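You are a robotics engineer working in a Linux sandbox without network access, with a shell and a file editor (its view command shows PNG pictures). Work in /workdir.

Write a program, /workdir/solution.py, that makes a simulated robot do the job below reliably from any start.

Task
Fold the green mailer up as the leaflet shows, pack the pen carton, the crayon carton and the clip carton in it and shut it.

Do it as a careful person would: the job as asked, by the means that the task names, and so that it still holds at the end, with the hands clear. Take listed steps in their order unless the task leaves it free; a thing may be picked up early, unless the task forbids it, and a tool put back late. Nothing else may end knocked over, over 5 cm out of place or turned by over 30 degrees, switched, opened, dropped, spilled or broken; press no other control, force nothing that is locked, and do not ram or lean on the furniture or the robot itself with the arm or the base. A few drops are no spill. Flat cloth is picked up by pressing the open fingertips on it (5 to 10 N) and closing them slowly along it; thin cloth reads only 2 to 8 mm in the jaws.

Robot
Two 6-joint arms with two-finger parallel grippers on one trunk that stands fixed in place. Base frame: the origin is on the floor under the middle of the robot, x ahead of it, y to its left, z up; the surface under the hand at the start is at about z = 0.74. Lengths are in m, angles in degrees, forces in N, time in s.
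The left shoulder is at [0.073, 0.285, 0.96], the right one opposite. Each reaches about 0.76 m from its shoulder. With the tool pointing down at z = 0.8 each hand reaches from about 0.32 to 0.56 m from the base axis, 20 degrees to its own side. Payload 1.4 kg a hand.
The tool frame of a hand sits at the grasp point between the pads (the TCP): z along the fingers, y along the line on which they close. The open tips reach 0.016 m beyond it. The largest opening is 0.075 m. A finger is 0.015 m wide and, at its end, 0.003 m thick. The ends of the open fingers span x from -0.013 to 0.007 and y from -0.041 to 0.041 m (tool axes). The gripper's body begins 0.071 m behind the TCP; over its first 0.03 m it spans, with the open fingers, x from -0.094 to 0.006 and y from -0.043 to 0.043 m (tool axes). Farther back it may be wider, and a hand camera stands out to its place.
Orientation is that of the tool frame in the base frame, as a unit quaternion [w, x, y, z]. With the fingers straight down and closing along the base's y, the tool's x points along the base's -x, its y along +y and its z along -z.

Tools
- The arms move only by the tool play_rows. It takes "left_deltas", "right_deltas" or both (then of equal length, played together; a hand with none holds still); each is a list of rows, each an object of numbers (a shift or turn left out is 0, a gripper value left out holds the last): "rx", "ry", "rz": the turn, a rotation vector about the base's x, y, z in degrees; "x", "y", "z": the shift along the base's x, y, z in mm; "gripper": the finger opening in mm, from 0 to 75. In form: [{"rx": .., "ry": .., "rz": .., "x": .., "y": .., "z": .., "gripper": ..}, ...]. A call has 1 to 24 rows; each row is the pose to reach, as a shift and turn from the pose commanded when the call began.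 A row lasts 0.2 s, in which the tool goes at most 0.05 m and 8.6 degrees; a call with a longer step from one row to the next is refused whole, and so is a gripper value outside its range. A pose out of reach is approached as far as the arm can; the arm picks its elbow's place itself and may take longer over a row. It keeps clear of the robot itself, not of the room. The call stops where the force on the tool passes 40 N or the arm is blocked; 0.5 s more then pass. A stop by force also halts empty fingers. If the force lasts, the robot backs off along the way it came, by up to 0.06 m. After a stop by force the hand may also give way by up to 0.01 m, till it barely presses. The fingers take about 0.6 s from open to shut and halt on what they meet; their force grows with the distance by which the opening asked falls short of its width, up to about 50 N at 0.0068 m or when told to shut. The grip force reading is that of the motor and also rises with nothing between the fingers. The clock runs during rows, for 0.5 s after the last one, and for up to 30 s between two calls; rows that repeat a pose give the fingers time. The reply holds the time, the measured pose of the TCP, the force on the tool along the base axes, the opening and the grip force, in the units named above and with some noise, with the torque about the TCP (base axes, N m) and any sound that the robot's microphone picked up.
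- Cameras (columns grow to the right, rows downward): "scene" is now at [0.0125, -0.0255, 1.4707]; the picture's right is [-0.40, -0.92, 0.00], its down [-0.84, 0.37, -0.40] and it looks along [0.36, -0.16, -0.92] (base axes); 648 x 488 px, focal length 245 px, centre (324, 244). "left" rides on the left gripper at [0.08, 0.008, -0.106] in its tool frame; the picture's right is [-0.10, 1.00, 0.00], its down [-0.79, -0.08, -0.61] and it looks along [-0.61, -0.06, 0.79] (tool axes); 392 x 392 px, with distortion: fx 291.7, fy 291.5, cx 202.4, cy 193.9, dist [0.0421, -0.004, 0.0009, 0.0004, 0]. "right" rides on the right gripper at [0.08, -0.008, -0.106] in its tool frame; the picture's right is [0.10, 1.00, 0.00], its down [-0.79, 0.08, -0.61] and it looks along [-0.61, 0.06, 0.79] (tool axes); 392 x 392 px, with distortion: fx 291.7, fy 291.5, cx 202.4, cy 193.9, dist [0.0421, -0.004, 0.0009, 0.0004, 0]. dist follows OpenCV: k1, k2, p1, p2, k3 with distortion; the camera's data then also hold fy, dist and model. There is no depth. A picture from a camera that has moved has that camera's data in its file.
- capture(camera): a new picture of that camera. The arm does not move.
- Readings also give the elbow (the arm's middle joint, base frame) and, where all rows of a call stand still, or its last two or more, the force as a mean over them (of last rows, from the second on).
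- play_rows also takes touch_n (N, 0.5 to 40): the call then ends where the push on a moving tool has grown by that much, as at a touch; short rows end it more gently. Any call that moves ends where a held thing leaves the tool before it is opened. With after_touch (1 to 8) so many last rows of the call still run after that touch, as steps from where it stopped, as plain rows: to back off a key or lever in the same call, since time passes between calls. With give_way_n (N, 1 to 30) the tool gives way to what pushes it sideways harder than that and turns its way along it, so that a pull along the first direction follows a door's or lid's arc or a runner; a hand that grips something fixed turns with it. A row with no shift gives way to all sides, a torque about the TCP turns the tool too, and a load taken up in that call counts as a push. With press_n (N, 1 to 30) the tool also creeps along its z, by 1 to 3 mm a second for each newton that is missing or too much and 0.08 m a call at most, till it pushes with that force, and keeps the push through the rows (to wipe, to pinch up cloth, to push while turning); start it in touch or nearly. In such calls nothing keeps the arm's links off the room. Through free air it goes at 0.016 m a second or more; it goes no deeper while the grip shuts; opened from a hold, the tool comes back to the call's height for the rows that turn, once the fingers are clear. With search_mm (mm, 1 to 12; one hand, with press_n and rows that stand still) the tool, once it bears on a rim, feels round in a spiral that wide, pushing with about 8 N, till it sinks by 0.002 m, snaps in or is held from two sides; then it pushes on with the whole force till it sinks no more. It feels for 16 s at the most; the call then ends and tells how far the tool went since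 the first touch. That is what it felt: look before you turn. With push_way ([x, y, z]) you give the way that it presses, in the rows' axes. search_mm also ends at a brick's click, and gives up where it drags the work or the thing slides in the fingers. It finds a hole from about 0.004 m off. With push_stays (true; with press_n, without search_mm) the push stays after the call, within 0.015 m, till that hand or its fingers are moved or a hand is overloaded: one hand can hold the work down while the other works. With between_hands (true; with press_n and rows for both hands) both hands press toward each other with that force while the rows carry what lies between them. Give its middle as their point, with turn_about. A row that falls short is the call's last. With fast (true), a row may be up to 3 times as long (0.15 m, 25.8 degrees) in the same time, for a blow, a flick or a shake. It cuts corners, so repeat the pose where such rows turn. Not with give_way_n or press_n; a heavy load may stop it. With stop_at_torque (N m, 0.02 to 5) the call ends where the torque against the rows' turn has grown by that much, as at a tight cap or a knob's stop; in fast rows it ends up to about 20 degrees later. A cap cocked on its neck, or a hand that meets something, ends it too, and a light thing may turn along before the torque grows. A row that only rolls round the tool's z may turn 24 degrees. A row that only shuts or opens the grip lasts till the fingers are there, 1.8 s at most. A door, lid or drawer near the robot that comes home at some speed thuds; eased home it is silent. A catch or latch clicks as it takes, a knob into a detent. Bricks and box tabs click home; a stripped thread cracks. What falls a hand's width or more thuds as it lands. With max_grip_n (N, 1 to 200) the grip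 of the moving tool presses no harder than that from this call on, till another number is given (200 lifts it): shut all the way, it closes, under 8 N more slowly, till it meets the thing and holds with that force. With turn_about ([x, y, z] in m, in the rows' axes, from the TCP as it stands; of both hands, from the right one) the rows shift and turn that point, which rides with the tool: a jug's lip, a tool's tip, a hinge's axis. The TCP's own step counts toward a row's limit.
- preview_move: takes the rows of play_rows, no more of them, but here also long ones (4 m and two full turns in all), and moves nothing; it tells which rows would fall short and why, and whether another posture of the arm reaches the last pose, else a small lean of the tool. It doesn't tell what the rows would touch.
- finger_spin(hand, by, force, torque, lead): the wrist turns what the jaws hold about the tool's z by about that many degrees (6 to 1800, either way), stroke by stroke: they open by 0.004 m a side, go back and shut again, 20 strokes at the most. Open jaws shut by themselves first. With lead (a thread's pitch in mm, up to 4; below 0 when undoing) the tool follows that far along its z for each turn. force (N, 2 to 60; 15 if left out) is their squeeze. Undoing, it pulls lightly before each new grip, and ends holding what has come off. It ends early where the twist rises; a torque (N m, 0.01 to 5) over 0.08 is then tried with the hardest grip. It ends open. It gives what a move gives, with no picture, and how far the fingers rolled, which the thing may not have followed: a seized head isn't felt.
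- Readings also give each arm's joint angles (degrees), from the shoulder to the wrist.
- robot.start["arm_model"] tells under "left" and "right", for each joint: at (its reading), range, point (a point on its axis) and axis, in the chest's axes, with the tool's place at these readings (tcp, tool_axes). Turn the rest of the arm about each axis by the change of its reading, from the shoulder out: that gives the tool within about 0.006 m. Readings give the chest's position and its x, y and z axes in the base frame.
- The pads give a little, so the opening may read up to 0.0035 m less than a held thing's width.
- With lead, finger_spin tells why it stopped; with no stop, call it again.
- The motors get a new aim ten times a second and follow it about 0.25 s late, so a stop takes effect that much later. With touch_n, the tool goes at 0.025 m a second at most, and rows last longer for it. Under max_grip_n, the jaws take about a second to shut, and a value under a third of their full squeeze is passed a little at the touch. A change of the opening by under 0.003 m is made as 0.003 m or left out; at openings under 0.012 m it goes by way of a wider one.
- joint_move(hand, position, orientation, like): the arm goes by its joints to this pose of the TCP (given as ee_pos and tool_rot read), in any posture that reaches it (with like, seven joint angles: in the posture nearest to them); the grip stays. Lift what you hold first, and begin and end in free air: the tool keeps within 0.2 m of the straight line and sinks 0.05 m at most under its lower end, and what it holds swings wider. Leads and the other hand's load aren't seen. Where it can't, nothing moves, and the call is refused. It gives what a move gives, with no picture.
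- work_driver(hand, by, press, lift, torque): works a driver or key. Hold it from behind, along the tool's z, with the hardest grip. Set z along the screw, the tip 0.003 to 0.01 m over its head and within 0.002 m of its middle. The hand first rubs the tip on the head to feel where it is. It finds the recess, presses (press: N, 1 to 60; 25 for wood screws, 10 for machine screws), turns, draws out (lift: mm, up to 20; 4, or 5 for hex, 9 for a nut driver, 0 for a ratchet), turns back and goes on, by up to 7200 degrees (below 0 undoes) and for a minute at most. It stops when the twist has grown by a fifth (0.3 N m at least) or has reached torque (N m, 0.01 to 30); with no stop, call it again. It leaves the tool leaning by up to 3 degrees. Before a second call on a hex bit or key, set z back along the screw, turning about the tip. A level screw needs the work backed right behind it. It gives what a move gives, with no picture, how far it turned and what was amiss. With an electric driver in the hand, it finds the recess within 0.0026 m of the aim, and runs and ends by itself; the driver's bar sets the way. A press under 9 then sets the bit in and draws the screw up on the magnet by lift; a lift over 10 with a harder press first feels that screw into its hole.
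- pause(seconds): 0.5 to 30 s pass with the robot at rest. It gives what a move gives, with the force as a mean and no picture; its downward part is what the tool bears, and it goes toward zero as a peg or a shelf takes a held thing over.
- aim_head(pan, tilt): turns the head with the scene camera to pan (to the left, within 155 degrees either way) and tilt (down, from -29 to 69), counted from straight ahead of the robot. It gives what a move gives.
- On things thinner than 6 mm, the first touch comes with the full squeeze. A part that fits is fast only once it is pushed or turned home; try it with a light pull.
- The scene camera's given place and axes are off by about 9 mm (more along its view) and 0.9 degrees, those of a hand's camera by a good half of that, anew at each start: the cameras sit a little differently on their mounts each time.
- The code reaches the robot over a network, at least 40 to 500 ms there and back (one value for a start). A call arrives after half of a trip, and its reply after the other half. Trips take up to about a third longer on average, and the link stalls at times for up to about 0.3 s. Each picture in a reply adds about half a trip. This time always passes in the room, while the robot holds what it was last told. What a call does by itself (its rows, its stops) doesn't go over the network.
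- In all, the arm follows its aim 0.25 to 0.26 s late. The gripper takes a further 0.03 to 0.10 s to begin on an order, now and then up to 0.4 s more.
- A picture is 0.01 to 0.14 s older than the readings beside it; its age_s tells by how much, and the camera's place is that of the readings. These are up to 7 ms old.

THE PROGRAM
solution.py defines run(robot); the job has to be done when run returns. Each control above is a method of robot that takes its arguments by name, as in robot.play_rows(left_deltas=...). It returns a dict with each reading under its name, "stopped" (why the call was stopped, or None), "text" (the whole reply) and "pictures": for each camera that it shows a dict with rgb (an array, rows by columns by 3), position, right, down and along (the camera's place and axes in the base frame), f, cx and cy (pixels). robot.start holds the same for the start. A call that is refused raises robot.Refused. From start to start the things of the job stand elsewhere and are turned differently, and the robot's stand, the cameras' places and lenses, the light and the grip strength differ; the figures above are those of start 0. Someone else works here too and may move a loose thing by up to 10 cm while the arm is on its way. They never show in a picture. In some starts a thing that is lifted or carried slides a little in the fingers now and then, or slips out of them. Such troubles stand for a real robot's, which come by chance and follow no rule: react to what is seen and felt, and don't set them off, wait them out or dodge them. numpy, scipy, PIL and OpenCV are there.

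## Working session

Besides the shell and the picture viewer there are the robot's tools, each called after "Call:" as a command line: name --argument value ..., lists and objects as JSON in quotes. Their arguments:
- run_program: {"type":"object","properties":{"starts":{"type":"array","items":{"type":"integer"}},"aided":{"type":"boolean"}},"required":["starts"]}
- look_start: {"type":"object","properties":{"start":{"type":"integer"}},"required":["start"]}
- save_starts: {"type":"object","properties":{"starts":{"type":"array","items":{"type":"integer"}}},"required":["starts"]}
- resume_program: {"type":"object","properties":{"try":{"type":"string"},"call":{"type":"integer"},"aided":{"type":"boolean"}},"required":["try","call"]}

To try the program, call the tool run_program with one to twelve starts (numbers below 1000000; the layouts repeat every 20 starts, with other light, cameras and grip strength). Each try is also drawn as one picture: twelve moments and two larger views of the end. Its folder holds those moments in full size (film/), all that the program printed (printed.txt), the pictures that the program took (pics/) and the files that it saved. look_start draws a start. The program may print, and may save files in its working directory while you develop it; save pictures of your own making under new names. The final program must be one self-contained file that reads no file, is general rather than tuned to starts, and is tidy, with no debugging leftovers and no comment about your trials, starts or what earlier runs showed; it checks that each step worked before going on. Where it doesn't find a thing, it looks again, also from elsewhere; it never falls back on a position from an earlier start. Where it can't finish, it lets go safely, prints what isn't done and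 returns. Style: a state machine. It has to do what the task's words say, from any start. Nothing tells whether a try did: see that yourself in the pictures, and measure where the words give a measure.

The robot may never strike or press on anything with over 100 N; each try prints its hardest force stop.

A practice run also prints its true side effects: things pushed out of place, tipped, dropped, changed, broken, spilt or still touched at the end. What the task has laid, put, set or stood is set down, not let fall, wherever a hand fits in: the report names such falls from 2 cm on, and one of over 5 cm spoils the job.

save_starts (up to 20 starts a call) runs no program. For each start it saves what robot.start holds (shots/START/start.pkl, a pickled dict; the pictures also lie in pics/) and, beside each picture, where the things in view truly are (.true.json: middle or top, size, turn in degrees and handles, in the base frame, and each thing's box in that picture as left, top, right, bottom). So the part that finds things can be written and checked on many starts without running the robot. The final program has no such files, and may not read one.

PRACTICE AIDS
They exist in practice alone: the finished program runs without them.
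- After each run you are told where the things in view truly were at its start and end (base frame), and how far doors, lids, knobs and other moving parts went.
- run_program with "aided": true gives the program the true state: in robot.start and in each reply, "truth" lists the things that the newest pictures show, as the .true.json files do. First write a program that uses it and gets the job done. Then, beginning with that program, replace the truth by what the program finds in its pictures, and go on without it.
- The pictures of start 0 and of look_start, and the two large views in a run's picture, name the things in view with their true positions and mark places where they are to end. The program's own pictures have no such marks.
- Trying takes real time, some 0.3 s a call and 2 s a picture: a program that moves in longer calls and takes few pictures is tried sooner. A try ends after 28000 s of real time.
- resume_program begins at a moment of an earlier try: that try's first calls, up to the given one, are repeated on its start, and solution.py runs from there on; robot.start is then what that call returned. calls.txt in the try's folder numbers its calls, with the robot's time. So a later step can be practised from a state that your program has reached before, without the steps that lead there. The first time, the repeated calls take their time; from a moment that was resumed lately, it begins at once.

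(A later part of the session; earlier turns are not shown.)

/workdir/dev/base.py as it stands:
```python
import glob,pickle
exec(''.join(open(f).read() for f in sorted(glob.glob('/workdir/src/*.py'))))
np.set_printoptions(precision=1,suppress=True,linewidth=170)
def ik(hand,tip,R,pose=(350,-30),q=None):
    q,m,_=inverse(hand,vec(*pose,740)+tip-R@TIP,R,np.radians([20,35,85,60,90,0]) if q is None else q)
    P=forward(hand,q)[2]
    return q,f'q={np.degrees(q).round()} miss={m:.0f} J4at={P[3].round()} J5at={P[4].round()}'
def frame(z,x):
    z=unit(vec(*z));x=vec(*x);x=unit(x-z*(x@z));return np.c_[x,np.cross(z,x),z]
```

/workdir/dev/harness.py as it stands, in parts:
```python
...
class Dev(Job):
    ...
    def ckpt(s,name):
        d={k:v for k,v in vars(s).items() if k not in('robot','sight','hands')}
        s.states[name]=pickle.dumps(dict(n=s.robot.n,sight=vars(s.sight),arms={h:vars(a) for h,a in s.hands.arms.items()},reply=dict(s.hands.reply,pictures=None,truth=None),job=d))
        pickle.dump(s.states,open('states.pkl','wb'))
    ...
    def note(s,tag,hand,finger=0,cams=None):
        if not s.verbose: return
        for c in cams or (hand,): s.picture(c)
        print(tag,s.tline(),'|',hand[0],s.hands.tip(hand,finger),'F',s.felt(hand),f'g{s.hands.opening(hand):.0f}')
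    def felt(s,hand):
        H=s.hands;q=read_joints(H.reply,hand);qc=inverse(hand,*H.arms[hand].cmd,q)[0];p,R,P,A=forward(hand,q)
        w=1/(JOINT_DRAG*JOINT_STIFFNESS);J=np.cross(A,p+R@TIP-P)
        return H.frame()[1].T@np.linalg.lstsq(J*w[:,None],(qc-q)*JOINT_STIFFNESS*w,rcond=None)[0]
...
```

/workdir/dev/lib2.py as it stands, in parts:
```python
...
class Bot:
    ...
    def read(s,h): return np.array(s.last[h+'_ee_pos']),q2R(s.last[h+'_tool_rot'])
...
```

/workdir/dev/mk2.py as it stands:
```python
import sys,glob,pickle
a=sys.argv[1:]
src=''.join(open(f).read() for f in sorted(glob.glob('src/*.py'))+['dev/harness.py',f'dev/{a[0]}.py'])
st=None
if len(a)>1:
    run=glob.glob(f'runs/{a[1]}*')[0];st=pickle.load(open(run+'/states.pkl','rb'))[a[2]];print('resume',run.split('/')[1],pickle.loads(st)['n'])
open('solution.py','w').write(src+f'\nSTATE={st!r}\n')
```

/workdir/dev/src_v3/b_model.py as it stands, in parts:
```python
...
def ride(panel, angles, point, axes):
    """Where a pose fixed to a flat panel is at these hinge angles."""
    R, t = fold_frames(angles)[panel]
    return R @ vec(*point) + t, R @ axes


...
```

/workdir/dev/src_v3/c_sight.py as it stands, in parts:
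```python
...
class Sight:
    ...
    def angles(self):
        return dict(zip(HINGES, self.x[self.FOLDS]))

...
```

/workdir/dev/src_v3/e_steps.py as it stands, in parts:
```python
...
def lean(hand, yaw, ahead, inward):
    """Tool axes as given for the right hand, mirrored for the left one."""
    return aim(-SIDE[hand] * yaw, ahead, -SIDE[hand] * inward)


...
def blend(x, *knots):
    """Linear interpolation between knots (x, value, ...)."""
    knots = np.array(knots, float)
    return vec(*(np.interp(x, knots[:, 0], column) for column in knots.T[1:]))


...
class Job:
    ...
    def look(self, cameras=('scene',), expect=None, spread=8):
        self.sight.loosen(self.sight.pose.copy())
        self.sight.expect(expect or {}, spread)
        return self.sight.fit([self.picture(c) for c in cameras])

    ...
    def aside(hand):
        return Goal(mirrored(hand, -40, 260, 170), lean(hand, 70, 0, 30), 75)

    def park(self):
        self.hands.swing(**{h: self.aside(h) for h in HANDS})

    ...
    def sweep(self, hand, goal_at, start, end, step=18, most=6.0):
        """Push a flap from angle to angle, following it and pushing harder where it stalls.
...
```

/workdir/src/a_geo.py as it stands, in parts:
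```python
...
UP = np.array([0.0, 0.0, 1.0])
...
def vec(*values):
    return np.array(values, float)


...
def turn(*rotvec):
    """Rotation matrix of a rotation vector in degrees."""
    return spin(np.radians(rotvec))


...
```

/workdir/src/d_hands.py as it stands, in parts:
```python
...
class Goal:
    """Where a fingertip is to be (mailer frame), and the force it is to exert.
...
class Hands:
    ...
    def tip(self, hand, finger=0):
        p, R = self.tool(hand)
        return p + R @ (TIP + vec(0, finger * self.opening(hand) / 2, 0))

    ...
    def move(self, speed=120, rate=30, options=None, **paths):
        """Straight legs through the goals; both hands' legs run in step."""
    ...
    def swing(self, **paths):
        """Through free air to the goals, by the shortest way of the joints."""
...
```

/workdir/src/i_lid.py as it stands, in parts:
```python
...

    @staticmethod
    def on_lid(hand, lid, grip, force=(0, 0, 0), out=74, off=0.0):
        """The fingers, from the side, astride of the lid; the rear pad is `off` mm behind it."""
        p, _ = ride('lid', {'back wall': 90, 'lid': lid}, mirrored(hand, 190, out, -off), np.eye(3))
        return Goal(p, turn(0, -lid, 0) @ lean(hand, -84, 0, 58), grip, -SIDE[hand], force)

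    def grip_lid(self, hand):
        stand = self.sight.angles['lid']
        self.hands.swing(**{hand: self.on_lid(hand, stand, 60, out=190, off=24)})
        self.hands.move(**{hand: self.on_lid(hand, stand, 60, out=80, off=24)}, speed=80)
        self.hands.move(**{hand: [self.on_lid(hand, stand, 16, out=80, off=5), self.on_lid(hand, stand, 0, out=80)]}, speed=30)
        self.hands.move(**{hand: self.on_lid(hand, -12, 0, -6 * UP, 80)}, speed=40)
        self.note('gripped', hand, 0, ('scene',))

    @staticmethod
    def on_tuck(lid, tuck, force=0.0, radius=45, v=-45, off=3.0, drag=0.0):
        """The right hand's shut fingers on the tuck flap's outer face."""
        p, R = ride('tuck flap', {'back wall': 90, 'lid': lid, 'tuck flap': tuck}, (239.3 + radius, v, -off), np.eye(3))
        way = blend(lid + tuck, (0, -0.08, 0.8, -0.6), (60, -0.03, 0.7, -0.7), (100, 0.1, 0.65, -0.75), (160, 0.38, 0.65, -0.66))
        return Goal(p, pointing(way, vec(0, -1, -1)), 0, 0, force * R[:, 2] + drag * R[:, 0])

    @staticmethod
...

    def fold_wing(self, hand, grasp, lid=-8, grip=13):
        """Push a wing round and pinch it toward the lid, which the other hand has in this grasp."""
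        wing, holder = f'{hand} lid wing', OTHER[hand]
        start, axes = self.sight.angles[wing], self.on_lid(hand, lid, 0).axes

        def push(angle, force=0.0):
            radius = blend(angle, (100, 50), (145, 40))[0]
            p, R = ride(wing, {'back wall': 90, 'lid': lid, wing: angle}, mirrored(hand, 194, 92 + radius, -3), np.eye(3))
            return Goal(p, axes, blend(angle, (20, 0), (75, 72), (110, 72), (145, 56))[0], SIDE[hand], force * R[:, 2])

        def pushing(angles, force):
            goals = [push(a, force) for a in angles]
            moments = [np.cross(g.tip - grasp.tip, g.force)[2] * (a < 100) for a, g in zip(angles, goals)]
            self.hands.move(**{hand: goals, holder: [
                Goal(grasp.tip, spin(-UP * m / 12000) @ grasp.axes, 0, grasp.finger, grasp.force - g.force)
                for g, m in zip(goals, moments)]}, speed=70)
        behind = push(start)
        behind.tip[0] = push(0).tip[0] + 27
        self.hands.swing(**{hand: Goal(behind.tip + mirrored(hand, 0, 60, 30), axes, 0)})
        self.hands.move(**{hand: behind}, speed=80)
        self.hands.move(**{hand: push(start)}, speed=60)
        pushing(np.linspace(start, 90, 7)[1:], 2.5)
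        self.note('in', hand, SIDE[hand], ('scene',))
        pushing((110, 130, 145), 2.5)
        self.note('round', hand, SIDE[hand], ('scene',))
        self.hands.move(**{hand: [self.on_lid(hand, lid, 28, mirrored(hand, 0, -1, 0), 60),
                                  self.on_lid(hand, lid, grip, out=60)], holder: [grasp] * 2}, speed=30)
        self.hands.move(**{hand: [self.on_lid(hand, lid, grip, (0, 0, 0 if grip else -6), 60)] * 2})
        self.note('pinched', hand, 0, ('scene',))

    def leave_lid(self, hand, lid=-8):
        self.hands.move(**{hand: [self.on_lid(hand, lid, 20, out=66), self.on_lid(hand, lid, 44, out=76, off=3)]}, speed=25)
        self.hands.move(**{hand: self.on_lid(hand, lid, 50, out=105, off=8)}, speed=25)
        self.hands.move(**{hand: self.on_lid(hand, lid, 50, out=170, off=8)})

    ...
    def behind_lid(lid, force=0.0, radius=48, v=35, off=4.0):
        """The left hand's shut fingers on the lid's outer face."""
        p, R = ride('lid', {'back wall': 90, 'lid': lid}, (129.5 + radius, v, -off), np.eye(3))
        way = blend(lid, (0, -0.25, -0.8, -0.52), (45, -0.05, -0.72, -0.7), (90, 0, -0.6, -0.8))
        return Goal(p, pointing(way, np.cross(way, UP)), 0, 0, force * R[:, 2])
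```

Call:
resume_program --try "089_start8" --call 383 --aided true

```text
start 8: the program ran to its end; ended at 584 s after 33 calls; force stops 0; side effects: pen mailer lid is still touched; pen mailer flap is still touched; picture: runs/091_start8/film.png
truly, at the start (base frame, m): green mailer middle [0.373, -0.047, 0.741], turned -86.0 degrees; pen carton middle [0.566, 0.187, 0.748], turned -64.0 degrees; green mailer inside top [0.377, -0.047, 0.743], turned -86.0 degrees; crayon carton middle [0.404, 0.281, 0.748], turned -97.0 degrees; clip carton middle [0.422, -0.38, 0.749], turned -116.0 degrees; green mailer right front ear middle [0.291, -0.179, 0.741], turned to -0.0 degrees (shut 90.0, open 0.0); green mailer front wall middle [0.28, -0.054, 0.741], turned to 0.0 degrees (shut 90.0, open 0.0); green mailer right outer wall middle [0.383, -0.187, 0.741], turned to -0.0 degrees (shut 90.0, open 0.0); green mailer right wall top middle [0.386, -0.226, 0.741], turned to 0.0 degrees (shut 90.0, open 0.0); green mailer right inner wall middle [0.389, -0.265, 0.741], turned to 0.0 degrees (shut 90.0, open 0.0); green mailer right back ear middle [0.473, -0.165, 0.741], turned to 0.0 degrees (shut 90.0, open 0.0); green mailer back wall middle [0.466, -0.04, 0.741], turned to -0.0 degrees (shut 90.0, open 0.0); green mailer left front ear middle [0.272, 0.071, 0.741], turned to -0.0 degrees (shut 90.0, open 0.0); green mailer left outer wall middle [0.363, 0.093, 0.741], turned to -0.0 degrees (shut 90.0, open 0.0); green mailer right lid wing middle [0.565, -0.152, 0.741], turned to 0.0 degrees (shut 90.0, open 0.0); green mailer left back ear middle [0.455, 0.085, 0.741], turned to 0.0 degrees (shut 90.0, open 0.0)
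truly, at the end (base frame, m): green mailer middle [0.394, -0.038, 0.741], turned -83.0 degrees; pen carton middle [0.574, 0.1, 0.748], turned -52.0 degrees; crayon carton middle [0.403, 0.281, 0.748], turned -96.0 degrees; clip carton middle [0.422, -0.38, 0.749], turned -116.0 degrees; green mailer tuck flap middle [0.328, -0.046, 0.831], turned to 75.4 degrees (shut 90.0, open 0.0); green mailer lid middle [0.398, -0.038, 0.836], turned to 66.2 degrees (shut 90.0, open 0.0); green mailer front wall middle [0.337, -0.045, 0.778], turned to 89.6 degrees (shut 90.0, open 0.0); green mailer left lid wing middle [0.377, 0.051, 0.811], turned to 92.3 degrees (shut 90.0, open 0.0); green mailer left wall top middle [0.382, 0.061, 0.815], turned to 86.6 degrees (shut 90.0, open 0.0); green mailer back wall middle [0.449, -0.032, 0.778], turned to 91.0 degrees (shut 90.0, open 0.0); green mailer left inner wall middle [0.382, 0.058, 0.779], turned to 92.8 degrees (shut 90.0, open 0.0); green mailer left outer wall middle [0.381, 0.065, 0.778], turned to 89.6 degrees (shut 90.0, open 0.0); green mailer right lid wing middle [0.399, -0.13, 0.81], turned to 90.0 degrees (shut 90.0, open 0.0); green mailer right front ear middle [0.374, -0.141, 0.777], turned to 89.9 degrees (shut 90.0, open 0.0); green mailer right wall top middle [0.405, -0.138, 0.815], turned to 88.4 degrees (shut 90.0, open 0.0); green mailer right inner wall middle [0.405, -0.134, 0.779], turned to 91.0 degrees (shut 90.0, open 0.0)
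truly, parts that move: green mailer right front ear turns from 90 (shut) to 0 (open) degrees: -0 at the start, -0 to 89.9 on the way, 89.9 at the end; green mailer front wall turns from 90 (shut) to 0 (open) degrees: 0 at the start, 0 to 89.6 on the way, 89.6 at the end; green mailer right outer wall turns from 90 (shut) to 0 (open) degrees: -0 at the start, -0 to 89.6 on the way, 89.6 at the end; green mailer right wall top turns from 90 (shut) to 0 (open) degrees: 0 at the start, 0 to 88.4 on the way, 88.4 at the end; green mailer right inner wall turns from 90 (shut) to 0 (open) degrees: 0 at the start, 0 to 91 on the way, 91 at the end; green mailer right back ear turns from 90 (shut) to 0 (open) degrees: 0 at the start, 0 to 0 on the way, 0 at the end; green mailer back wall turns from 90 (shut) to 0 (open) degrees: -0 at the start, -0 to 91.1 on the way, 91 at the end; green mailer left front ear turns from 90 (shut) to 0 (open) degrees: -0 at the start, -0 to -0 on the way, -0 at the end
-8/66 bw=90 fw=90 llw=93 low=90 lwt=87 lid=-8 riw=91 rlw=90 row=90 rwt=88 tf=66 @367,-39,-2 | r [ 42.5 -66.5 197.8] F [ 1.   2.7 -5. ] g2
0/74 bw=91 fw=90 liw=93 llw=93 low=90 lwt=87 riw=91 rlw=90 row=90 rwt=88 tf=73 @366,-39,-2 | r [ 20.5 -66.8 191.8] F [ 0.9  3.6 -5.7] g2
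14/72 bw=91 fw=90 liw=93 llw=92 low=90 lwt=87 lid=19 riw=91 rlw=90 row=90 rwt=88 tf=65 @369,-41,-1 tilt2 | r [-10.4 -64.8 184.7] F [ 1.4  3.1 -5.5] g2
28/58 bw=91 fw=90 liw=93 llw=92 lwt=87 lid=32 riw=91 rlw=90 row=90 rwt=88 tf=52 @369,-43,0 tilt3 | r [-33.6 -63.8 177.9] F [ 0.4  0.7 -6.5] g2
40/46 bw=91 fw=90 liw=93 llw=92 low=90 lwt=87 lid=48 rlw=90 row=90 rwt=88 tf=36 @370,-47,1 tilt6 | r [-53.1 -64.8 165.1] F [ 1.6  2.5 -6.6] g2
48/40 bw=91 fw=90 liw=93 llw=92 low=90 lwt=87 lid=62 rlw=90 row=90 rwt=88 tf=22 @373,-48,2 tilt9 | r [-64.3 -64.6 150.3] F [ 0.6  1.1 -5.3] g2
  look lbe=90 liw=93 llw=92 low=90 lwt=87 lid=29 rfe=90 riw=91 rlw=90 row=90 rwt=88 tf=46 @370,-38,-3 | est [362.8 -25.7  -0.7] 0.7 fw~90 bw~91 lfe~86 rbe~90
touch fw=90 liw=93 llw=92 low=90 lwt=87 lid=30 riw=91 rlw=90 row=90 rwt=88 tf=47 @370,-38,-3 | r [-46.2  -5.9 186. ] F [ 0.4  1.8 -2.7] g0
39/66 fw=90 liw=93 llw=92 low=90 lwt=87 lid=45 rfe=90 riw=91 rlw=90 row=90 rwt=88 tf=56 @372,-39,-2 | r [-65.8  -6.6 148.3] F [ 0.6  0.4 -1.7] g0
      goal [-64.3  -5.  150.2] L [ 35.2   9.7 104.6] [ 36.7  10.  107.4] [ 0.2 -0.6 -0.5]
40/80 fw=90 liw=93 llw=92 low=90 lwt=87 lid=50 rfe=90 riw=91 rlw=90 row=90 rwt=88 tf=63 @377,-40,-1 | r [-63.6  -9.  132.7] F [ 1.4  0.3 -1.9] g0
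      goal [-61.4  -5.  136.5] L [ 33.7   9.9 103.7] [ 36.3  10.  107.1] [-0.4 -0.4 -0.8]
44/95 fw=90 liw=93 llw=92 low=90 lwt=87 lid=58 rfe=90 riw=91 rlw=90 row=90 rwt=88 tf=69 @385,-41,2 | r [-57.6 -13.5 110.6] F [ 4.9  3.9 -7.3] g0
      goal [-57.3  -5.  117.2] L [ 28.6  11.1 102.5] [ 34.1  10.  105.7] [-1.  -1.  -2.3]
46/106 fw=90 liw=93 llw=92 low=90 lwt=87 lid=63 rfe=90 riw=91 rlw=90 row=90 rwt=88 tf=74 @389,-40,4 | r [-51.  -14.9  99.1] F [ 5.9  3.8 -6.2] g0
      goal [-50.9  -5.  107. ] L [ 23.5  11.2 100.7] [ 33.   10.  104.9] [-1.9 -0.2 -2.8]
47/114 fw=90 liw=93 llw=92 low=90 lwt=87 lid=66 rfe=90 riw=91 rlw=90 row=90 rwt=88 tf=75 @394,-38,7 | r [-44.2 -15.3  94. ] F [ 6.4  3.9 -5.3] g0
      goal [-45.   -5.  101.7] L [24.6 12.7 98. ] [ 32.5  10.  104.4] [-2.7 -0.4 -3. ]
```

```bash
cd /workdir && python3 - <<'EOF'
s=open('src/i_lid.py').read()
a=s.index("    @staticmethod\n    def round_tuck(");b=s.index("    def fold_wing(")
s=s[:a]+'''    @staticmethod
    def round_tuck(lid, tuck, grip, out=65, off=0.0, force=0.0, radius=36):
        """The right hand's fingers, from the side, astride of the tuck flap."""
        p, R = ride('tuck flap', {'back wall': 90, 'lid': lid, 'tuck flap': tuck}, (239.3 + radius, -out, -off), np.eye(3))
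        return Goal(p, turn(0, -min(lid + tuck, 88), 0) @ lean('right', -86, 0, 58), grip, 1, force * R[:, 2])

    def bend_tuck(self, lid=-12):
        """Grip the tuck flap and roll it forward; the outer finger alone pushes it the last part of the way."""
        start = self.sight.angles['tuck flap']
        self.hands.swing(right=self.round_tuck(lid, start, 50, 130, 22))
        self.hands.move(right=self.round_tuck(lid, start, 50, off=22), speed=80)
        self.hands.move(right=[self.round_tuck(lid, start, 14, off=5), self.round_tuck(lid, start, 0)], speed=30)
        self.hands.move(right=[self.round_tuck(lid, tuck, 0, force=1) for tuck in (20, 40, 60, 80, 100)])
        self.note('rolled', 'right', 1, ('scene',))
        self.hands.move(right=[self.round_tuck(lid, 80, 0), self.round_tuck(lid, 76, 30, force=2, radius=48)], speed=40)
        self.sweep('right', lambda a, extra: self.round_tuck(lid + 4, a, 30, force=blend(a, (50, 0), (95, 6))[0] + extra, radius=48),
                   76, 120, step=15)
        self.hands.move(right=[self.round_tuck(lid, 90, 30, force=2, radius=48), self.round_tuck(lid, 62, 30, off=12),
                               self.round_tuck(lid, 62, 30, 130, 12)], speed=80)

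'''+s[b:]
open('src/i_lid.py','w').write(s)
EOF
cat > dev/w9.py <<'EOF'
def job(j):
    j.verbose=True;H=j.hands
    j.grip_lid('left');j.look()
    j.bend_tuck();j.look();j.ckpt('tuck')
    g=j.on_lid('left',-12,0,-6*UP,80);T=j.sight.angles['tuck flap']
    j.fold_wing('right',g);j.leave_lid('right');j.look();j.ckpt('rw')
    H.swing(right=j.round_tuck(-10,T,44,130,20));H.move(right=j.round_tuck(-10,T,44,off=20),speed=80)
    g=j.round_tuck(-10,T,0);g.force=-4*UP
    H.move(right=[j.round_tuck(-10,T,14,off=5),g],speed=30);j.note('regrip','right',1,('scene',))
    H.move(left=[j.on_lid('left',-12,0,out=80),j.on_lid('left',-12,36,out=80,off=15),j.on_lid('left',-12,36,out=185,off=15)],speed=80);j.look()
    j.fold_wing('left',g);j.leave_lid('left');H.swing(left=j.aside('left'));j.look();j.ckpt('wings')
    def at(l,t,down=5,pull=0):
        g=j.round_tuck(l,t,0);g.force=vec(-pull,0,-down);return g
    for l,t,d,p in((-6,74,5,0.5),(4,80,5,1),(16,72,4,1),(26,62,3,0.5),(32,56,3,0)):
        H.move(right=at(l,t,d,p),speed=50);j.note(f'{l}/{t}','right',1,('scene',))
    H.move(right=[at(16,T,0),j.round_tuck(16,T,30,off=12),j.round_tuck(16,T,30,140,12)],speed=60)
    j.park();j.look(('scene','left','right'));j.ckpt('ready')
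EOF
python3 dev/mk2.py w9 085 box
```

```text
resume 085_start8 326
```

Call:
resume_program --try "085_start8" --call 326 --aided true

```text
start 8: the program ran to its end; ended at 570 s after 79 calls; force stops 0; side effects: none; picture: runs/092_start8/film.png
truly, at the start (base frame, m): green mailer middle [0.373, -0.047, 0.741], turned -86.0 degrees; pen carton middle [0.566, 0.187, 0.748], turned -64.0 degrees; green mailer inside top [0.377, -0.047, 0.743], turned -86.0 degrees; crayon carton middle [0.404, 0.281, 0.748], turned -97.0 degrees; clip carton middle [0.422, -0.38, 0.749], turned -116.0 degrees; green mailer right front ear middle [0.291, -0.179, 0.741], turned to -0.0 degrees (shut 90.0, open 0.0); green mailer front wall middle [0.28, -0.054, 0.741], turned to 0.0 degrees (shut 90.0, open 0.0); green mailer right outer wall middle [0.383, -0.187, 0.741], turned to -0.0 degrees (shut 90.0, open 0.0); green mailer right wall top middle [0.386, -0.226, 0.741], turned to 0.0 degrees (shut 90.0, open 0.0); green mailer right inner wall middle [0.389, -0.265, 0.741], turned to 0.0 degrees (shut 90.0, open 0.0); green mailer right back ear middle [0.473, -0.165, 0.741], turned to 0.0 degrees (shut 90.0, open 0.0); green mailer back wall middle [0.466, -0.04, 0.741], turned to -0.0 degrees (shut 90.0, open 0.0); green mailer left front ear middle [0.272, 0.071, 0.741], turned to -0.0 degrees (shut 90.0, open 0.0); green mailer left outer wall middle [0.363, 0.093, 0.741], turned to -0.0 degrees (shut 90.0, open 0.0); green mailer right lid wing middle [0.565, -0.152, 0.741], turned to 0.0 degrees (shut 90.0, open 0.0); green mailer left back ear middle [0.455, 0.085, 0.741], turned to 0.0 degrees (shut 90.0, open 0.0)
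truly, at the end (base frame, m): green mailer middle [0.347, -0.037, 0.741], turned -95.0 degrees; pen carton middle [0.574, 0.1, 0.748], turned -52.0 degrees; green mailer inside top [0.351, -0.038, 0.743], turned -95.0 degrees; crayon carton middle [0.403, 0.281, 0.748], turned -96.0 degrees; clip carton middle [0.422, -0.38, 0.749], turned -116.0 degrees; green mailer right lid wing middle [0.361, -0.13, 0.865], turned to 91.3 degrees (shut 90.0, open 0.0); green mailer left lid wing middle [0.377, 0.051, 0.865], turned to 93.8 degrees (shut 90.0, open 0.0); green mailer right wall top middle [0.339, -0.137, 0.815], turned to 88.4 degrees (shut 90.0, open 0.0); green mailer left wall top middle [0.356, 0.063, 0.815], turned to 86.6 degrees (shut 90.0, open 0.0); green mailer right outer wall middle [0.338, -0.14, 0.778], turned to 89.6 degrees (shut 90.0, open 0.0); green mailer right front ear middle [0.307, -0.134, 0.777], turned to 89.9 degrees (shut 90.0, open 0.0); green mailer left outer wall middle [0.356, 0.066, 0.778], turned to 89.6 degrees (shut 90.0, open 0.0); green mailer right inner wall middle [0.339, -0.133, 0.779], turned to 91.0 degrees (shut 90.0, open 0.0); green mailer left front ear middle [0.324, 0.065, 0.777], turned to 89.7 degrees (shut 90.0, open 0.0); green mailer left inner wall middle [0.355, 0.059, 0.779], turned to 92.8 degrees (shut 90.0, open 0.0); green mailer tuck flap middle [0.358, -0.038, 0.933], turned to 65.5 degrees (shut 90.0, open 0.0)
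truly, parts that move: green mailer right front ear turns from 90 (shut) to 0 (open) degrees: -0 at the start, -0 to 89.9 on the way, 89.9 at the end; green mailer front wall turns from 90 (shut) to 0 (open) degrees: 0 at the start, 0 to 89.6 on the way, 89.6 at the end; green mailer right outer wall turns from 90 (shut) to 0 (open) degrees: -0 at the start, -0 to 89.6 on the way, 89.6 at the end; green mailer right wall top turns from 90 (shut) to 0 (open) degrees: 0 at the start, 0 to 88.5 on the way, 88.4 at the end; green mailer right inner wall turns from 90 (shut) to 0 (open) degrees: 0 at the start, 0 to 91 on the way, 91 at the end; green mailer right back ear turns from 90 (shut) to 0 (open) degrees: 0 at the start, 0 to 89.9 on the way, 89.9 at the end; green mailer back wall turns from 90 (shut) to 0 (open) degrees: -0 at the start, -0 to 91.1 on the way, 91.1 at the end; green mailer left front ear turns from 90 (shut) to 0 (open) degrees: -0 at the start, -0 to 89.7 on the way, 89.7 at the end
7. ] g29
  look bw=90 lbe=90 lfe=90 liw=93 low=90 lwt=87 lid=-8 rlw=11 rwt=88 tf=65 @374,-33,-6 | est [366.5 -21.3  -3.5] 0.89 fw~81 rfe~85 rbe~84 row~90 riw~91
in lbe=90 liw=93 low=90 lwt=87 lid=-7 rbe=90 riw=91 rlw=89 rwt=88 tf=65 @369,-30,-9 tilt2 | r [ 15.3 -96.1 143.8] F [ 1.4  3.5 -0.1] g72
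round bw=90 lbe=90 liw=93 low=90 lwt=87 lid=-9 rbe=90 rlw=156 rwt=88 tf=65 @370,-31,-9 tilt1 | r [ 41.7 -62.7 142.5] F [ 1.7  2.7 -0.7] g56
pinched lbe=90 liw=93 lwt=87 lid=-10 rbe=90 riw=91 rlw=164 row=90 rwt=88 tf=65 @372,-32,-8 | r [ 55.9 -60.2 135.3] F [ 0.3  0.3 -0.3] g14
  look bw=90 lbe=90 liw=93 low=90 lwt=87 lid=-10 rbe=90 rlw=92 rwt=88 tf=65 @372,-32,-8 | est [364.3 -20.8  -6. ] 0.91 fw~80 lfe~86 rfe~85 row~91 riw~91
regrip bw=90 lbe=90 lfe=90 liw=93 low=90 lwt=87 lid=-9 rlw=92 rwt=88 tf=66 @373,-34,-8 | r [ 47.  -66.6 200.3] F [ 0.7  1.8 -3.6] g2
  look lbe=90 liw=93 low=90 lwt=87 lid=-9 rbe=90 riw=91 rlw=92 rwt=88 tf=66 @373,-34,-8 tilt1 | est [366.3 -22.2  -5.9] 0.92 fw~79 bw~91 lfe~84 rfe~86 row~91
in bw=90 lbe=90 lfe=90 liw=93 llw=93 low=90 lwt=87 lid=-16 rlw=92 rwt=88 tf=72 @354,-31,-6 tilt1 | l [ 16.   96.9 141.8] F [-0.1 -3.1  0.3] g72
round bw=90 lbe=90 liw=93 llw=161 low=90 lwt=87 lid=-15 rbe=90 rlw=92 rwt=88 tf=73 @354,-32,-6 tilt2 | l [ 42.1  63.7 140.3] F [ 2.  -2.9 -0.2] g56
pinched bw=90 lbe=90 lfe=90 liw=93 llw=169 low=90 lwt=87 lid=-13 rlw=92 rwt=88 tf=73 @354,-32,-7 tilt4 | l [ 54.7  59.7 135.1] F [ 0.6 -0.5 -0.2] g14
  look bw=90 llw=94 lwt=87 lid=-14 rbe=90 rfe=90 riw=91 rlw=92 row=90 rwt=88 tf=73 @354,-33,-7 tilt3 | est [350.  -21.   -4.5] 0.88 fw~78 lfe~84 lbe~86 low~90 liw~93
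-6/74 bw=91 fw=90 llw=94 lid=-8 rbe=90 rfe=90 riw=91 rlw=92 row=90 rwt=88 tf=76 @354,-33,-7 | r [ 35.1 -67.7 194. ] F [-0.   2.6 -5.9] g2
4/80 bw=91 fw=90 llw=94 lid=3 rbe=90 rfe=90 riw=91 rlw=92 row=90 rwt=88 tf=80 @355,-34,-6 tilt1 | r [ 11.8 -65.6 189.5] F [-0.   1.9 -5.7] g2
16/72 bw=91 fw=90 llw=94 lid=16 rbe=90 rfe=90 riw=91 rlw=92 row=90 rwt=88 tf=71 @355,-40,-4 tilt4 | r [-10.6 -64.  190. ] F [ 0.   1.2 -5.8] g2
26/62 bw=91 fw=90 llw=94 lid=22 rbe=90 rfe=90 riw=91 rlw=92 row=90 rwt=88 tf=66 @352,-42,-4 tilt5 | r [-23.4 -64.6 189. ] F [ 1.   3.2 -5.7] g2
32/56 bw=91 fw=90 llw=94 lid=25 rbe=90 rfe=90 riw=91 rlw=92 row=90 rwt=88 tf=64 @350,-43,-5 tilt5 | r [-31.  -64.2 187.3] F [ 0.1  1.1 -5.4] g2
  look lbe=90 lfe=90 liw=93 llw=94 low=90 lwt=87 rbe=90 rfe=90 riw=91 rlw=91 row=90 rwt=88 tf=66 @347,-37,-5 | est [339.9 -25.5  -2.9] 0.55 fw~89 bw~92 lid~-13
```

```bash
cd /workdir && head -12 runs/092_start8/printed.txt; python3 dev/show.py 092 -6: 440
```

```text
gripped bw=90 fw=89 lbe=90 lfe=90 liw=93 low=90 lwt=87 lid=-8 rlw=16 @376,-36,-5 | l [ 69.1  80.1 134.3] F [ 0.9 -1.2 -4.9] g2
  look bw=90 fw=89 lbe=90 lfe=90 liw=93 low=90 lwt=87 lid=-8 rlw=16 @376,-36,-5 | est [368.4 -23.7  -3. ] 0.86 rfe~86 rbe~86 row~90 rwt~88 riw~91
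rolled bw=90 lbe=90 lfe=90 liw=93 low=90 lwt=87 lid=-8 rlw=16 rwt=88 tf=94 @376,-36,-4 tilt1 | r [ 39.1 -65.6 185.8] F [ 2.   2.9 -1.8] g2
  a81/91+0.0 bw=91 lbe=90 lfe=90 liw=93 low=90 lwt=87 lid=-8 rlw=7 rwt=88 tf=80 @374,-33,-6 | r [ 29.7 -66.5 198. ] F [-1.7  0.4 -6.6] g28
  a87/96+1.2 bw=91 lbe=90 liw=93 low=90 lwt=87 lid=-8 riw=91 rlw=5 rwt=88 tf=86 @374,-33,-6 | r [ 28.3 -65.6 192.7] F [-1.9 -1.  -6.9] g28
  a89/102+2.2 lbe=90 liw=93 low=90 lwt=87 lid=-8 rbe=90 riw=91 rlw=4 rwt=88 tf=87 @374,-33,-6 | r [ 30.7 -66.  191.4] F [-1.4 -1.2 -6.9] g28
  a89/104+3.9 lbe=90 liw=93 low=90 lwt=87 lid=-8 rbe=90 riw=91 rlw=3 rwt=88 tf=88 @374,-33,-6 tilt1 | r [ 31.3 -65.9 190.7] F [-0.7 -1.  -7. ] g28
  a102/104+5.8 lbe=90 liw=93 low=90 lwt=87 lid=-8 rbe=90 riw=91 rlw=5 rwt=88 tf=102 @373,-33,-6 tilt1 | r [ 31.1 -66.  181.4] F [-1.3 -1.9 -6. ] g29
  a123/117+5.8 lbe=90 liw=93 lwt=87 lid=-8 rbe=90 riw=91 row=90 rwt=88 tf=127 @374,-33,-6 tilt1 | r [ 35.6 -68.1 168. ] F [ 0.9 -1.6 -7. ] g29
  look bw=90 lbe=90 lfe=90 liw=93 low=90 lwt=87 lid=-8 rlw=11 rwt=88 tf=65 @374,-33,-6 | est [366.5 -21.3  -3.5] 0.89 fw~81 rfe~85 rbe~84 row~90 riw~91
in lbe=90 liw=93 low=90 lwt=87 lid=-7 rbe=90 riw=91 rlw=89 rwt=88 tf=65 @369,-30,-9 tilt2 | r [ 15.3 -96.1 143.8] F [ 1.4  3.5 -0.1] g72
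round bw=90 lbe=90 liw=93 low=90 lwt=87 lid=-9 rbe=90 rlw=156 rwt=88 tf=65 @370,-31,-9 tilt1 | r [ 41.7 -62.7 142.5] F [ 1.7  2.7 -0.7] g56
runs/092_start8 6
```

View /workdir/v/a.png

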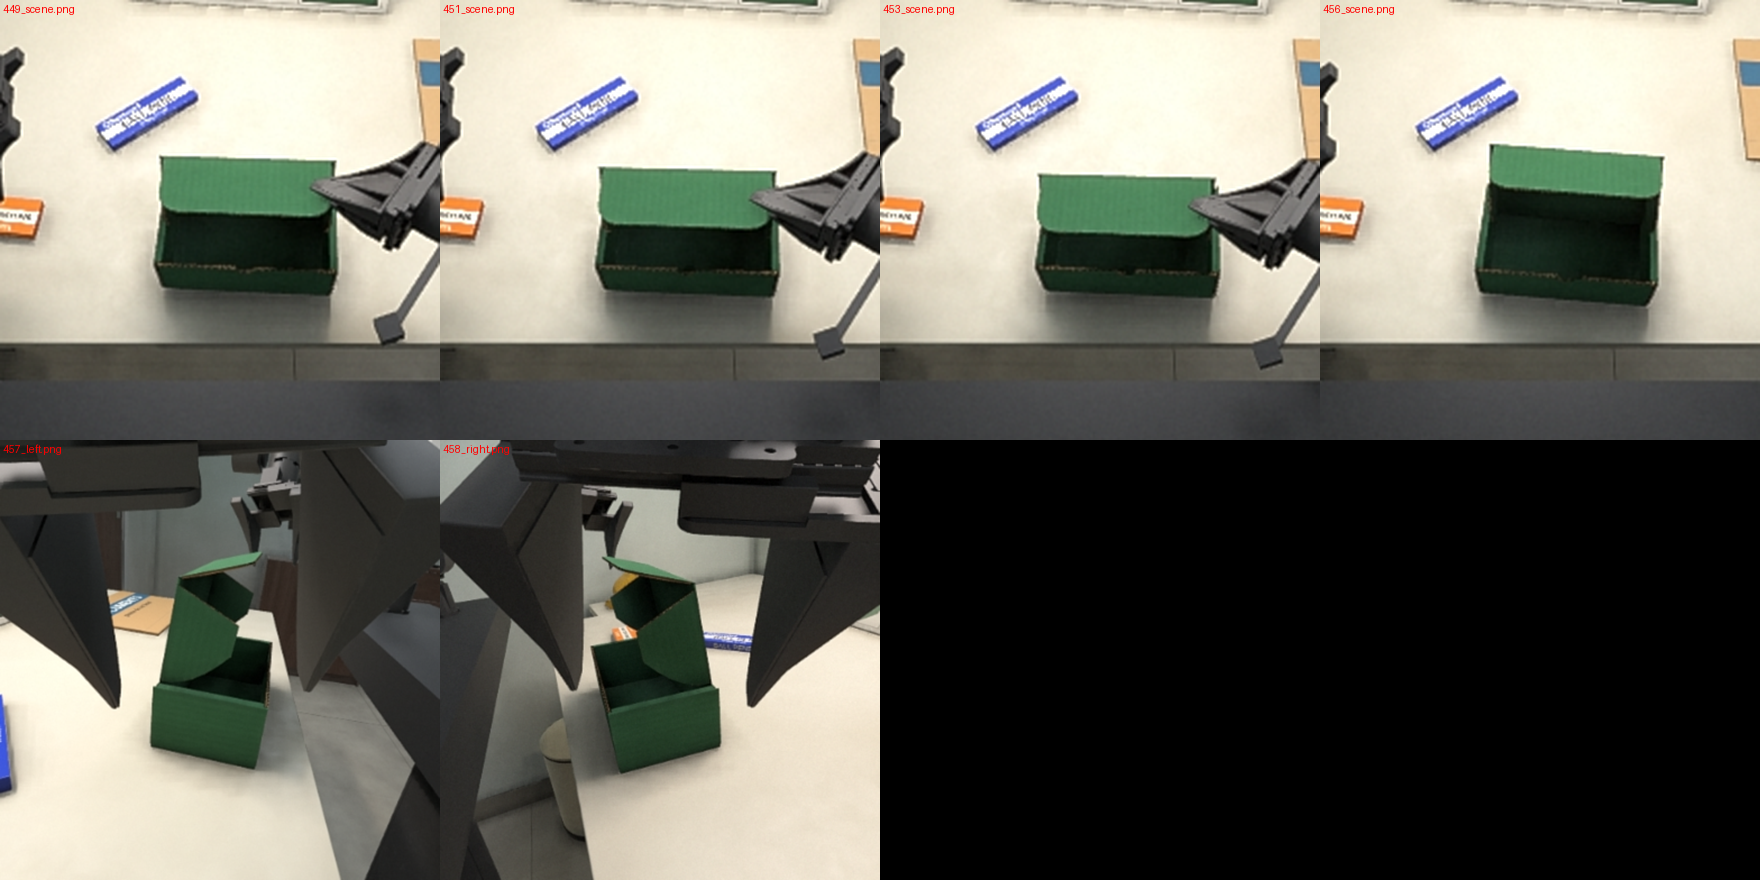

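```bash
cd /workdir && cat > dev/w10.py <<'EOF'
def job(j):
    j.verbose=True;H=j.hands
    j.look(('scene','left','right'),{'lid':6})
    lid=j.sight.angles['lid'];tuck=j.sight.angles['tuck flap']
    B=lambda l,f=0,v=5,off=4:j.behind_lid(l,f,20,v,off)
    T=lambda l,t,f=0,v=-5,off=3:j.on_tuck(l,t,f,53,v,off)
    H.swing(left=B(lid,v=170,off=30),right=T(lid,tuck,v=-130,off=40))
    H.move(left=B(lid,off=20),right=T(lid,tuck,off=20),speed=80)
    H.move(left=B(lid,off=7),right=T(lid,tuck),speed=40)
    j.note('touch','right',0,('scene',))
    d=np.zeros(3)
    for lid,tuck,fl,fr in ((lid+8,78,0,1.4),(22,90,0.3,2.8),(28,102,1,4),(32,113,2,5),(42,114,3.5,5.2),(51,114,4.5,5.2),(59,114,5,5.2)):
        g=T(lid,tuck,fr);want=g.tip.copy();g.tip+=d
        H.move(left=B(lid,fl),right=g,speed=60)
        j.look()
        j.note(f'{lid:.0f}/{tuck}','right',0,('scene',));print('      goal',want,'L',H.tip('left'),B(lid).tip,j.felt('left'))
        d=np.clip(d+0.5*(want-H.tip('right')),-15,15)
    j.ckpt('tucked')
EOF
python3 dev/mk2.py w10 092 ready
```

```text
resume 092_start8 405
```

Call:
resume_program --try "092_start8" --call 405 --aided true

```text
start 8: the program ran to its end; ended at 594 s after 28 calls; force stops 0; side effects: pen mailer back is still touched; pen mailer flap is still touched; picture: runs/093_start8/film.png
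truly, at the start (base frame, m): green mailer middle [0.373, -0.047, 0.741], turned -86.0 degrees; pen carton middle [0.566, 0.187, 0.748], turned -64.0 degrees; green mailer inside top [0.377, -0.047, 0.743], turned -86.0 degrees; crayon carton middle [0.404, 0.281, 0.748], turned -97.0 degrees; clip carton middle [0.422, -0.38, 0.749], turned -116.0 degrees; green mailer right front ear middle [0.291, -0.179, 0.741], turned to -0.0 degrees (shut 90.0, open 0.0); green mailer front wall middle [0.28, -0.054, 0.741], turned to 0.0 degrees (shut 90.0, open 0.0); green mailer right outer wall middle [0.383, -0.187, 0.741], turned to -0.0 degrees (shut 90.0, open 0.0); green mailer right wall top middle [0.386, -0.226, 0.741], turned to 0.0 degrees (shut 90.0, open 0.0); green mailer right inner wall middle [0.389, -0.265, 0.741], turned to 0.0 degrees (shut 90.0, open 0.0); green mailer right back ear middle [0.473, -0.165, 0.741], turned to 0.0 degrees (shut 90.0, open 0.0); green mailer back wall middle [0.466, -0.04, 0.741], turned to -0.0 degrees (shut 90.0, open 0.0); green mailer left front ear middle [0.272, 0.071, 0.741], turned to -0.0 degrees (shut 90.0, open 0.0); green mailer left outer wall middle [0.363, 0.093, 0.741], turned to -0.0 degrees (shut 90.0, open 0.0); green mailer right lid wing middle [0.565, -0.152, 0.741], turned to 0.0 degrees (shut 90.0, open 0.0); green mailer left back ear middle [0.455, 0.085, 0.741], turned to 0.0 degrees (shut 90.0, open 0.0)
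truly, at the end (base frame, m): green mailer middle [0.298, -0.022, 0.743], turned -82.0 degrees; pen carton middle [0.574, 0.1, 0.748], turned -52.0 degrees; crayon carton middle [0.403, 0.281, 0.748], turned -96.0 degrees; clip carton middle [0.422, -0.38, 0.749], turned -116.0 degrees; green mailer back wall middle [0.354, -0.014, 0.778], turned to 90.6 degrees (shut 90.0, open 0.0); green mailer lid middle [0.354, -0.014, 0.869], turned to 2.0 degrees (shut 90.0, open 0.0); green mailer front wall middle [0.243, -0.03, 0.781], turned to 89.6 degrees (shut 90.0, open 0.0); green mailer right wall top middle [0.314, -0.121, 0.816], turned to 88.4 degrees (shut 90.0, open 0.0); green mailer right lid wing middle [0.34, -0.109, 0.869], turned to 91.2 degrees (shut 90.0, open 0.0); green mailer tuck flap middle [0.321, -0.019, 0.921], turned to 94.3 degrees (shut 90.0, open 0.0); green mailer left lid wing middle [0.314, 0.071, 0.868], turned to 93.7 degrees (shut 90.0, open 0.0); green mailer right inner wall middle [0.313, -0.118, 0.78], turned to 91.1 degrees (shut 90.0, open 0.0); green mailer left back ear middle [0.315, 0.081, 0.777], turned to 89.7 degrees (shut 90.0, open 0.0); green mailer right front ear middle [0.282, -0.126, 0.779], turned to 89.9 degrees (shut 90.0, open 0.0); green mailer right outer wall middle [0.314, -0.125, 0.78], turned to 89.6 degrees (shut 90.0, open 0.0); green mailer left wall top middle [0.285, 0.077, 0.816], turned to 86.6 degrees (shut 90.0, open 0.0)
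truly, parts that move: green mailer right front ear turns from 90 (shut) to 0 (open) degrees: -0 at the start, -0 to 89.9 on the way, 89.9 at the end; green mailer front wall turns from 90 (shut) to 0 (open) degrees: 0 at the start, 0 to 89.6 on the way, 89.6 at the end; green mailer right outer wall turns from 90 (shut) to 0 (open) degrees: -0 at the start, -0 to 89.6 on the way, 89.6 at the end; green mailer right wall top turns from 90 (shut) to 0 (open) degrees: 0 at the start, 0 to 88.5 on the way, 88.4 at the end; green mailer right inner wall turns from 90 (shut) to 0 (open) degrees: 0 at the start, 0 to 91.1 on the way, 91.1 at the end; green mailer right back ear turns from 90 (shut) to 0 (open) degrees: 0 at the start, 0 to 89.9 on the way, 89.9 at the end; green mailer back wall turns from 90 (shut) to 0 (open) degrees: -0 at the start, -0 to 91.1 on the way, 90.6 at the end; green mailer left front ear turns from 90 (shut) to 0 (open) degrees: -0 at the start, -0 to 89.7 on the way, 89.7 at the end
91 rwt=88 tf=79 @347,-37,-5 | r [-20.9  -6.1 182.8] F [ 0.   0.8 -3.1] g0
      goal [-23.7  -5.  183.3] L [55.3  3.9 92.8] [56.9  5.  95.2] [ 0.3 -0.7 -0.7]
  look bw=91 fw=90 lfe=90 liw=93 llw=94 low=90 lwt=87 lid=21 riw=91 rlw=91 rwt=88 tf=94 @347,-37,-5 | est [339.6 -26.   -2.6] 0.84 lbe~83 rfe~88 rbe~90 row~91
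22/90 bw=91 fw=90 lfe=90 liw=93 llw=94 low=90 lwt=87 lid=21 riw=91 rlw=91 rwt=88 tf=94 @347,-37,-5 | r [-29.5  -4.7 163.3] F [ 0.9  1.9 -5. ] g0
      goal [-35.5  -5.  160.6] L [53.   5.9 92.2] [54.1  5.  95.1] [-0.2 -0.5 -0.6]
  look bw=91 fw=90 lfe=90 liw=93 llw=94 low=90 lwt=87 lid=25 riw=91 rlw=91 rwt=88 tf=108 @347,-37,-5 | est [339.6 -26.6  -2.6] 0.88 lbe~81 rfe~87 rbe~90 row~91
28/102 bw=91 fw=90 lfe=90 liw=93 llw=94 low=90 lwt=87 lid=25 riw=91 rlw=91 rwt=88 tf=108 @347,-37,-5 | r [-29.   -4.4 147.7] F [ 1.6  1.9 -5.1] g0
      goal [-38.5  -5.  140.8] L [51.7  5.8 91.5] [52.   5.  94.7] [-1.1 -0.6 -1.2]
  look bw=91 fw=90 liw=93 llw=94 low=90 lwt=87 lid=20 riw=91 rlw=91 rwt=88 tf=124 @345,-37,-4 | est [337.3 -26.7  -1.8] 0.85 lfe~90 lbe~80 rfe~87 rbe~90 row~93
32/113 bw=91 fw=90 liw=93 llw=94 low=90 lwt=87 lid=20 riw=91 rlw=91 rwt=88 tf=124 @345,-37,-4 | r [-25.6  -4.4 129. ] F [ 2.   1.  -4.3] g0
      goal [-35.8  -5.  126.8] L [53.   4.5 90.7] [50.6  5.  94.4] [-1.9 -0.4 -1.6]
  look bw=91 fw=90 liw=93 llw=94 lwt=87 lid=4 rfe=90 riw=91 rlw=91 row=90 rwt=88 tf=70 @318,-37,3 | est [339.4 -22.4   2.3] 0.33 lfe~89 lbe~85 low~92 rbe~90
42/114 bw=91 fw=90 liw=93 llw=94 lwt=87 lid=4 rfe=90 riw=91 rlw=91 row=90 rwt=88 tf=70 @318,-37,3 | r [-41.5 -12.3 108.6] F [ 1.2  0.7 -1.5] g0
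      goal [-42.6  -5.  109.5] L [29.9  2.9 79.4] [47.2  5.  93. ] [-0.7 -0.3 -0.5]
  look bw=91 fw=90 liw=93 llw=94 lwt=87 lid=2 rfe=90 riw=91 rlw=91 row=90 rwt=88 tf=81 @311,-31,4 tilt2 | est [325.4 -15.7   3.4] 0.33 lfe~89 lbe~86 low~93 rbe~90
51/114 bw=91 fw=90 liw=93 llw=94 lwt=87 lid=2 rfe=90 riw=91 rlw=91 row=90 rwt=88 tf=81 @311,-31,4 tilt2 | r [-24.5 -10.  101. ] F [ 2.4  2.4 -3.6] g0
      goal [-46.9  -5.   93.6] L [39.3  4.6 72.5] [44.4  5.  91.4] [-0.6  0.5  0.1]
  look bw=91 fw=90 liw=93 llw=94 lwt=87 lid=2 rfe=90 riw=91 rlw=91 row=90 rwt=88 tf=94 @298,-22,8 tilt2 | est [314.9  -6.8   6.4] 0.42 lfe~89 lbe~85 low~93 rbe~90
59/114 bw=91 fw=90 liw=93 llw=94 lwt=87 lid=2 rfe=90 riw=91 rlw=91 row=90 rwt=88 tf=94 @298,-22,8 tilt2 | r [-26.7  -8.1  86.2] F [ 0.3  0.4 -0. ] g0
      goal [-48.5  -5.   79. ] L [35.7  5.2 67. ] [42.2  5.  89.5] [-1.1 -0.  -0.2]
```

```bash
cd /workdir && cat dev/chk.py | head -60; cat dev/k14.py | head -20
```

```text
exec(open('/workdir/dev/base.py').read())
KO=np.load('/workdir/dev/ko.npy')
KN='tip f1 f2 corner corner rail root motor cam stalk J5m l5 J4 fore fore elbow'.split()
def frames(hand,q):
    s=-SIDE[hand];local=vec([0,0,s],[0,1,0],[0,1,0],[0,1,0],[s,0,0],[0,0,s]);R,t=np.eye(3),vec(60,-300*s,960);F=[]
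    for at,axis,angle in zip(JOINT_AT,local,q-JOINT_ZERO):
        p=R@at+t;R=R@spin(axis*angle);t=p-R@at;F.append((R,p))
    F.append((R,R@TCP_AT+t));return F
def spheres(h,q):
    F=frames(h,q);return np.array([F[int(k[0])][0]@k[1:4]+F[int(k[0])][1] for k in KO])
def cloud(w):
    P=[];T=[]
    for s in (-1,1):
        for d in np.arange(0,97,4.):
            xm=max(-7-.8*d,-73)
            for x in np.linspace(xm,7,2+int((7-xm)/6)):
                for y in (max(0,.25*(d-50)),3+.28*d*(1-.5*(7-x)/(7-xm))): P.append((x,s*(w/2+y),16-d));T.append('f%+d'%s if d>14 else 'tip%+d'%s)
    for x in np.linspace(-94,6,11):
        for y in np.linspace(-43,43,9):
            for z in (-71,-100): P.append((x,y,z));T.append('body')
    for s in (-1,1):
        for x in (-60,-30,5): P.append((x,s*(w/2+32),-108));T.append('root')
    for a in np.radians(np.arange(0,360,30)):
        for z in (-115,-135,-160): P.append((-44+33*np.cos(a),33*np.sin(a),z));T.append('motor')
    for x in (66,94):
        for y in (-22,22):
            for z in (-100,-125): P.append((x,y,z));T.append('cam')
    for x in (20,40,60): P.append((x,0,-120));T.append('cam')
    return np.array(P),np.array(T)
from scipy.ndimage import distance_transform_edt
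DM=[distance_transform_edt(PANEL_MAP!=i)/2 for i in range(len(NAMES))]
AB=lambda n:''.join(w[0] for w in n.split()) if n not in('lid','base') else n
def fake(pose):
    H=Hands.__new__(Hands);S=Sight.__new__(Sight);S.x=np.zeros(60);S.x[S.POSE]=pose[0],pose[1],np.radians(pose[2]);H.sight=S;return H
def check(tag,angles,pose=(380,-30,0),near=12,**goals):
    H=fake(pose);o,A=H.frame();sp={};out=f'{tag}:';fr=fold_frames(angles)
    for h,g in goals.items():
        try: q=H.posture(h,g)
        except Trouble as e: out+=f' [{h[0]} IK {str(e)[-36:]}]';continue
        pt=TIP+vec(0,g.finger*g.grip/2,0);p,R,P,Ax=forward(h,q);J=np.cross(Ax,p+R@pt-P)
        qc=q+J@(A@g.force)/JOINT_STIFFNESS;sp[h]=[spheres(h,q),spheres(h,qc)]
        lim=np.degrees(np.minimum(np.minimum(q,qc)-JOINT_MIN,JOINT_MAX-np.maximum(q,qc)));lim[2]=min(lim[2],np.degrees(q[2])-35)
        body=min(np.maximum(s[:,0]-163,s[:,2]-842).__sub__(KO[:,4]).min() for s in sp[h])
        C,T=cloud(g.grip);X=(p+C@R.T-o)@A;hits={}
        for i,n in enumerate(NAMES):
            L=(X-fr[n][1])@fr[n][0];c=np.clip(np.round(L[:,:2]*2+700),0,1399).astype(int)
            d=np.hypot(DM[i][c[:,1],c[:,0]],np.maximum(np.abs(L[:,2]-1.5)-1.5,0))
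            if abs(fr[n][0][2,2])>.999 and fr[n][1][2]<1: continue
            for part in set(T):
                m=d[T==part].min()
                if m<near: hits[f'{part}>{AB(n)}']=m
        low={part:X[T==part,2].min() for part in('cam','body','root','motor')};lp=min(low,key=low.get)
        out+=f' [{h[0]}'+(f' J{lim.argmin()+1}lim{lim.min():.0f}' if lim.min()<12 else '')+(f' robot{body:.0f}' if body<40 else '')+(f' {lp}z{low[lp]:.0f}' if low[lp]<35 else '')+''.join(f' {k}:{v:.0f}' for k,v in sorted(hits.items()))+']'
    if len(sp)==2:
        gs=[(np.linalg.norm(a[:,None]-b,axis=-1)-KO[:,4][:,None]-KO[:,4]).min() for a in sp['left'] for b in sp['right']]
        out+=f' gap {gs[0]:.0f}/{min(gs):.0f}'
        a,b=sp['left'][np.argmin(gs)//2],sp['right'][np.argmin(gs)%2];k=(np.linalg.norm(a[:,None]-b,axis=-1)-KO[:,4][:,None]-KO[:,4]).argmin();out+=f' ({KN[k//len(KO)]}-{KN[k%len(KO)]})'
    print(out)
exec(open('dev/chk.py').read())
J=Job;B={'front wall':90,'back wall':90}
for s in HANDS:
    for n in('front ear','back ear','outer wall','wall top','inner wall'): B[f'{s} {n}']=90
def A(lid,tuck=0,l=0,r=0): return {**B,'lid':lid,'tuck flap':tuck,'left lid wing':l,'right lid wing':r}
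for pose in((385,-35,0),(350,20,0)):
  print(pose)
  check('grip',A(-14),pose,3,left=J.on_lid('left',-14,60,out=80,off=24))
  for t in(-25,0,45,90,110): check(f'tuck{t}',A(-4,max(t,0)),pose,5,left=J.on_lid('left',-4,0,out=80),right=J.on_tuck(-4,t,4))
  check('pinch',A(-4,60,0,172),pose,0,left=J.on_lid('left',-4,0,out=80),right=J.on_lid('right',-4,0,out=64))
  check('pinch2',A(-4,60,172,172),pose,0,left=J.on_lid('left',-4,0,out=64),right=J.on_lid('right',-4,0,out=64))
  for l,t in((0,85),(25,88),(45,90),(45,112),(62,105)): check(f'close{l},{t}',A(l,t,93,93),pose,5,left=J.behind_lid(l,4),right=J.on_tuck(l,t,4,v=-35))
```

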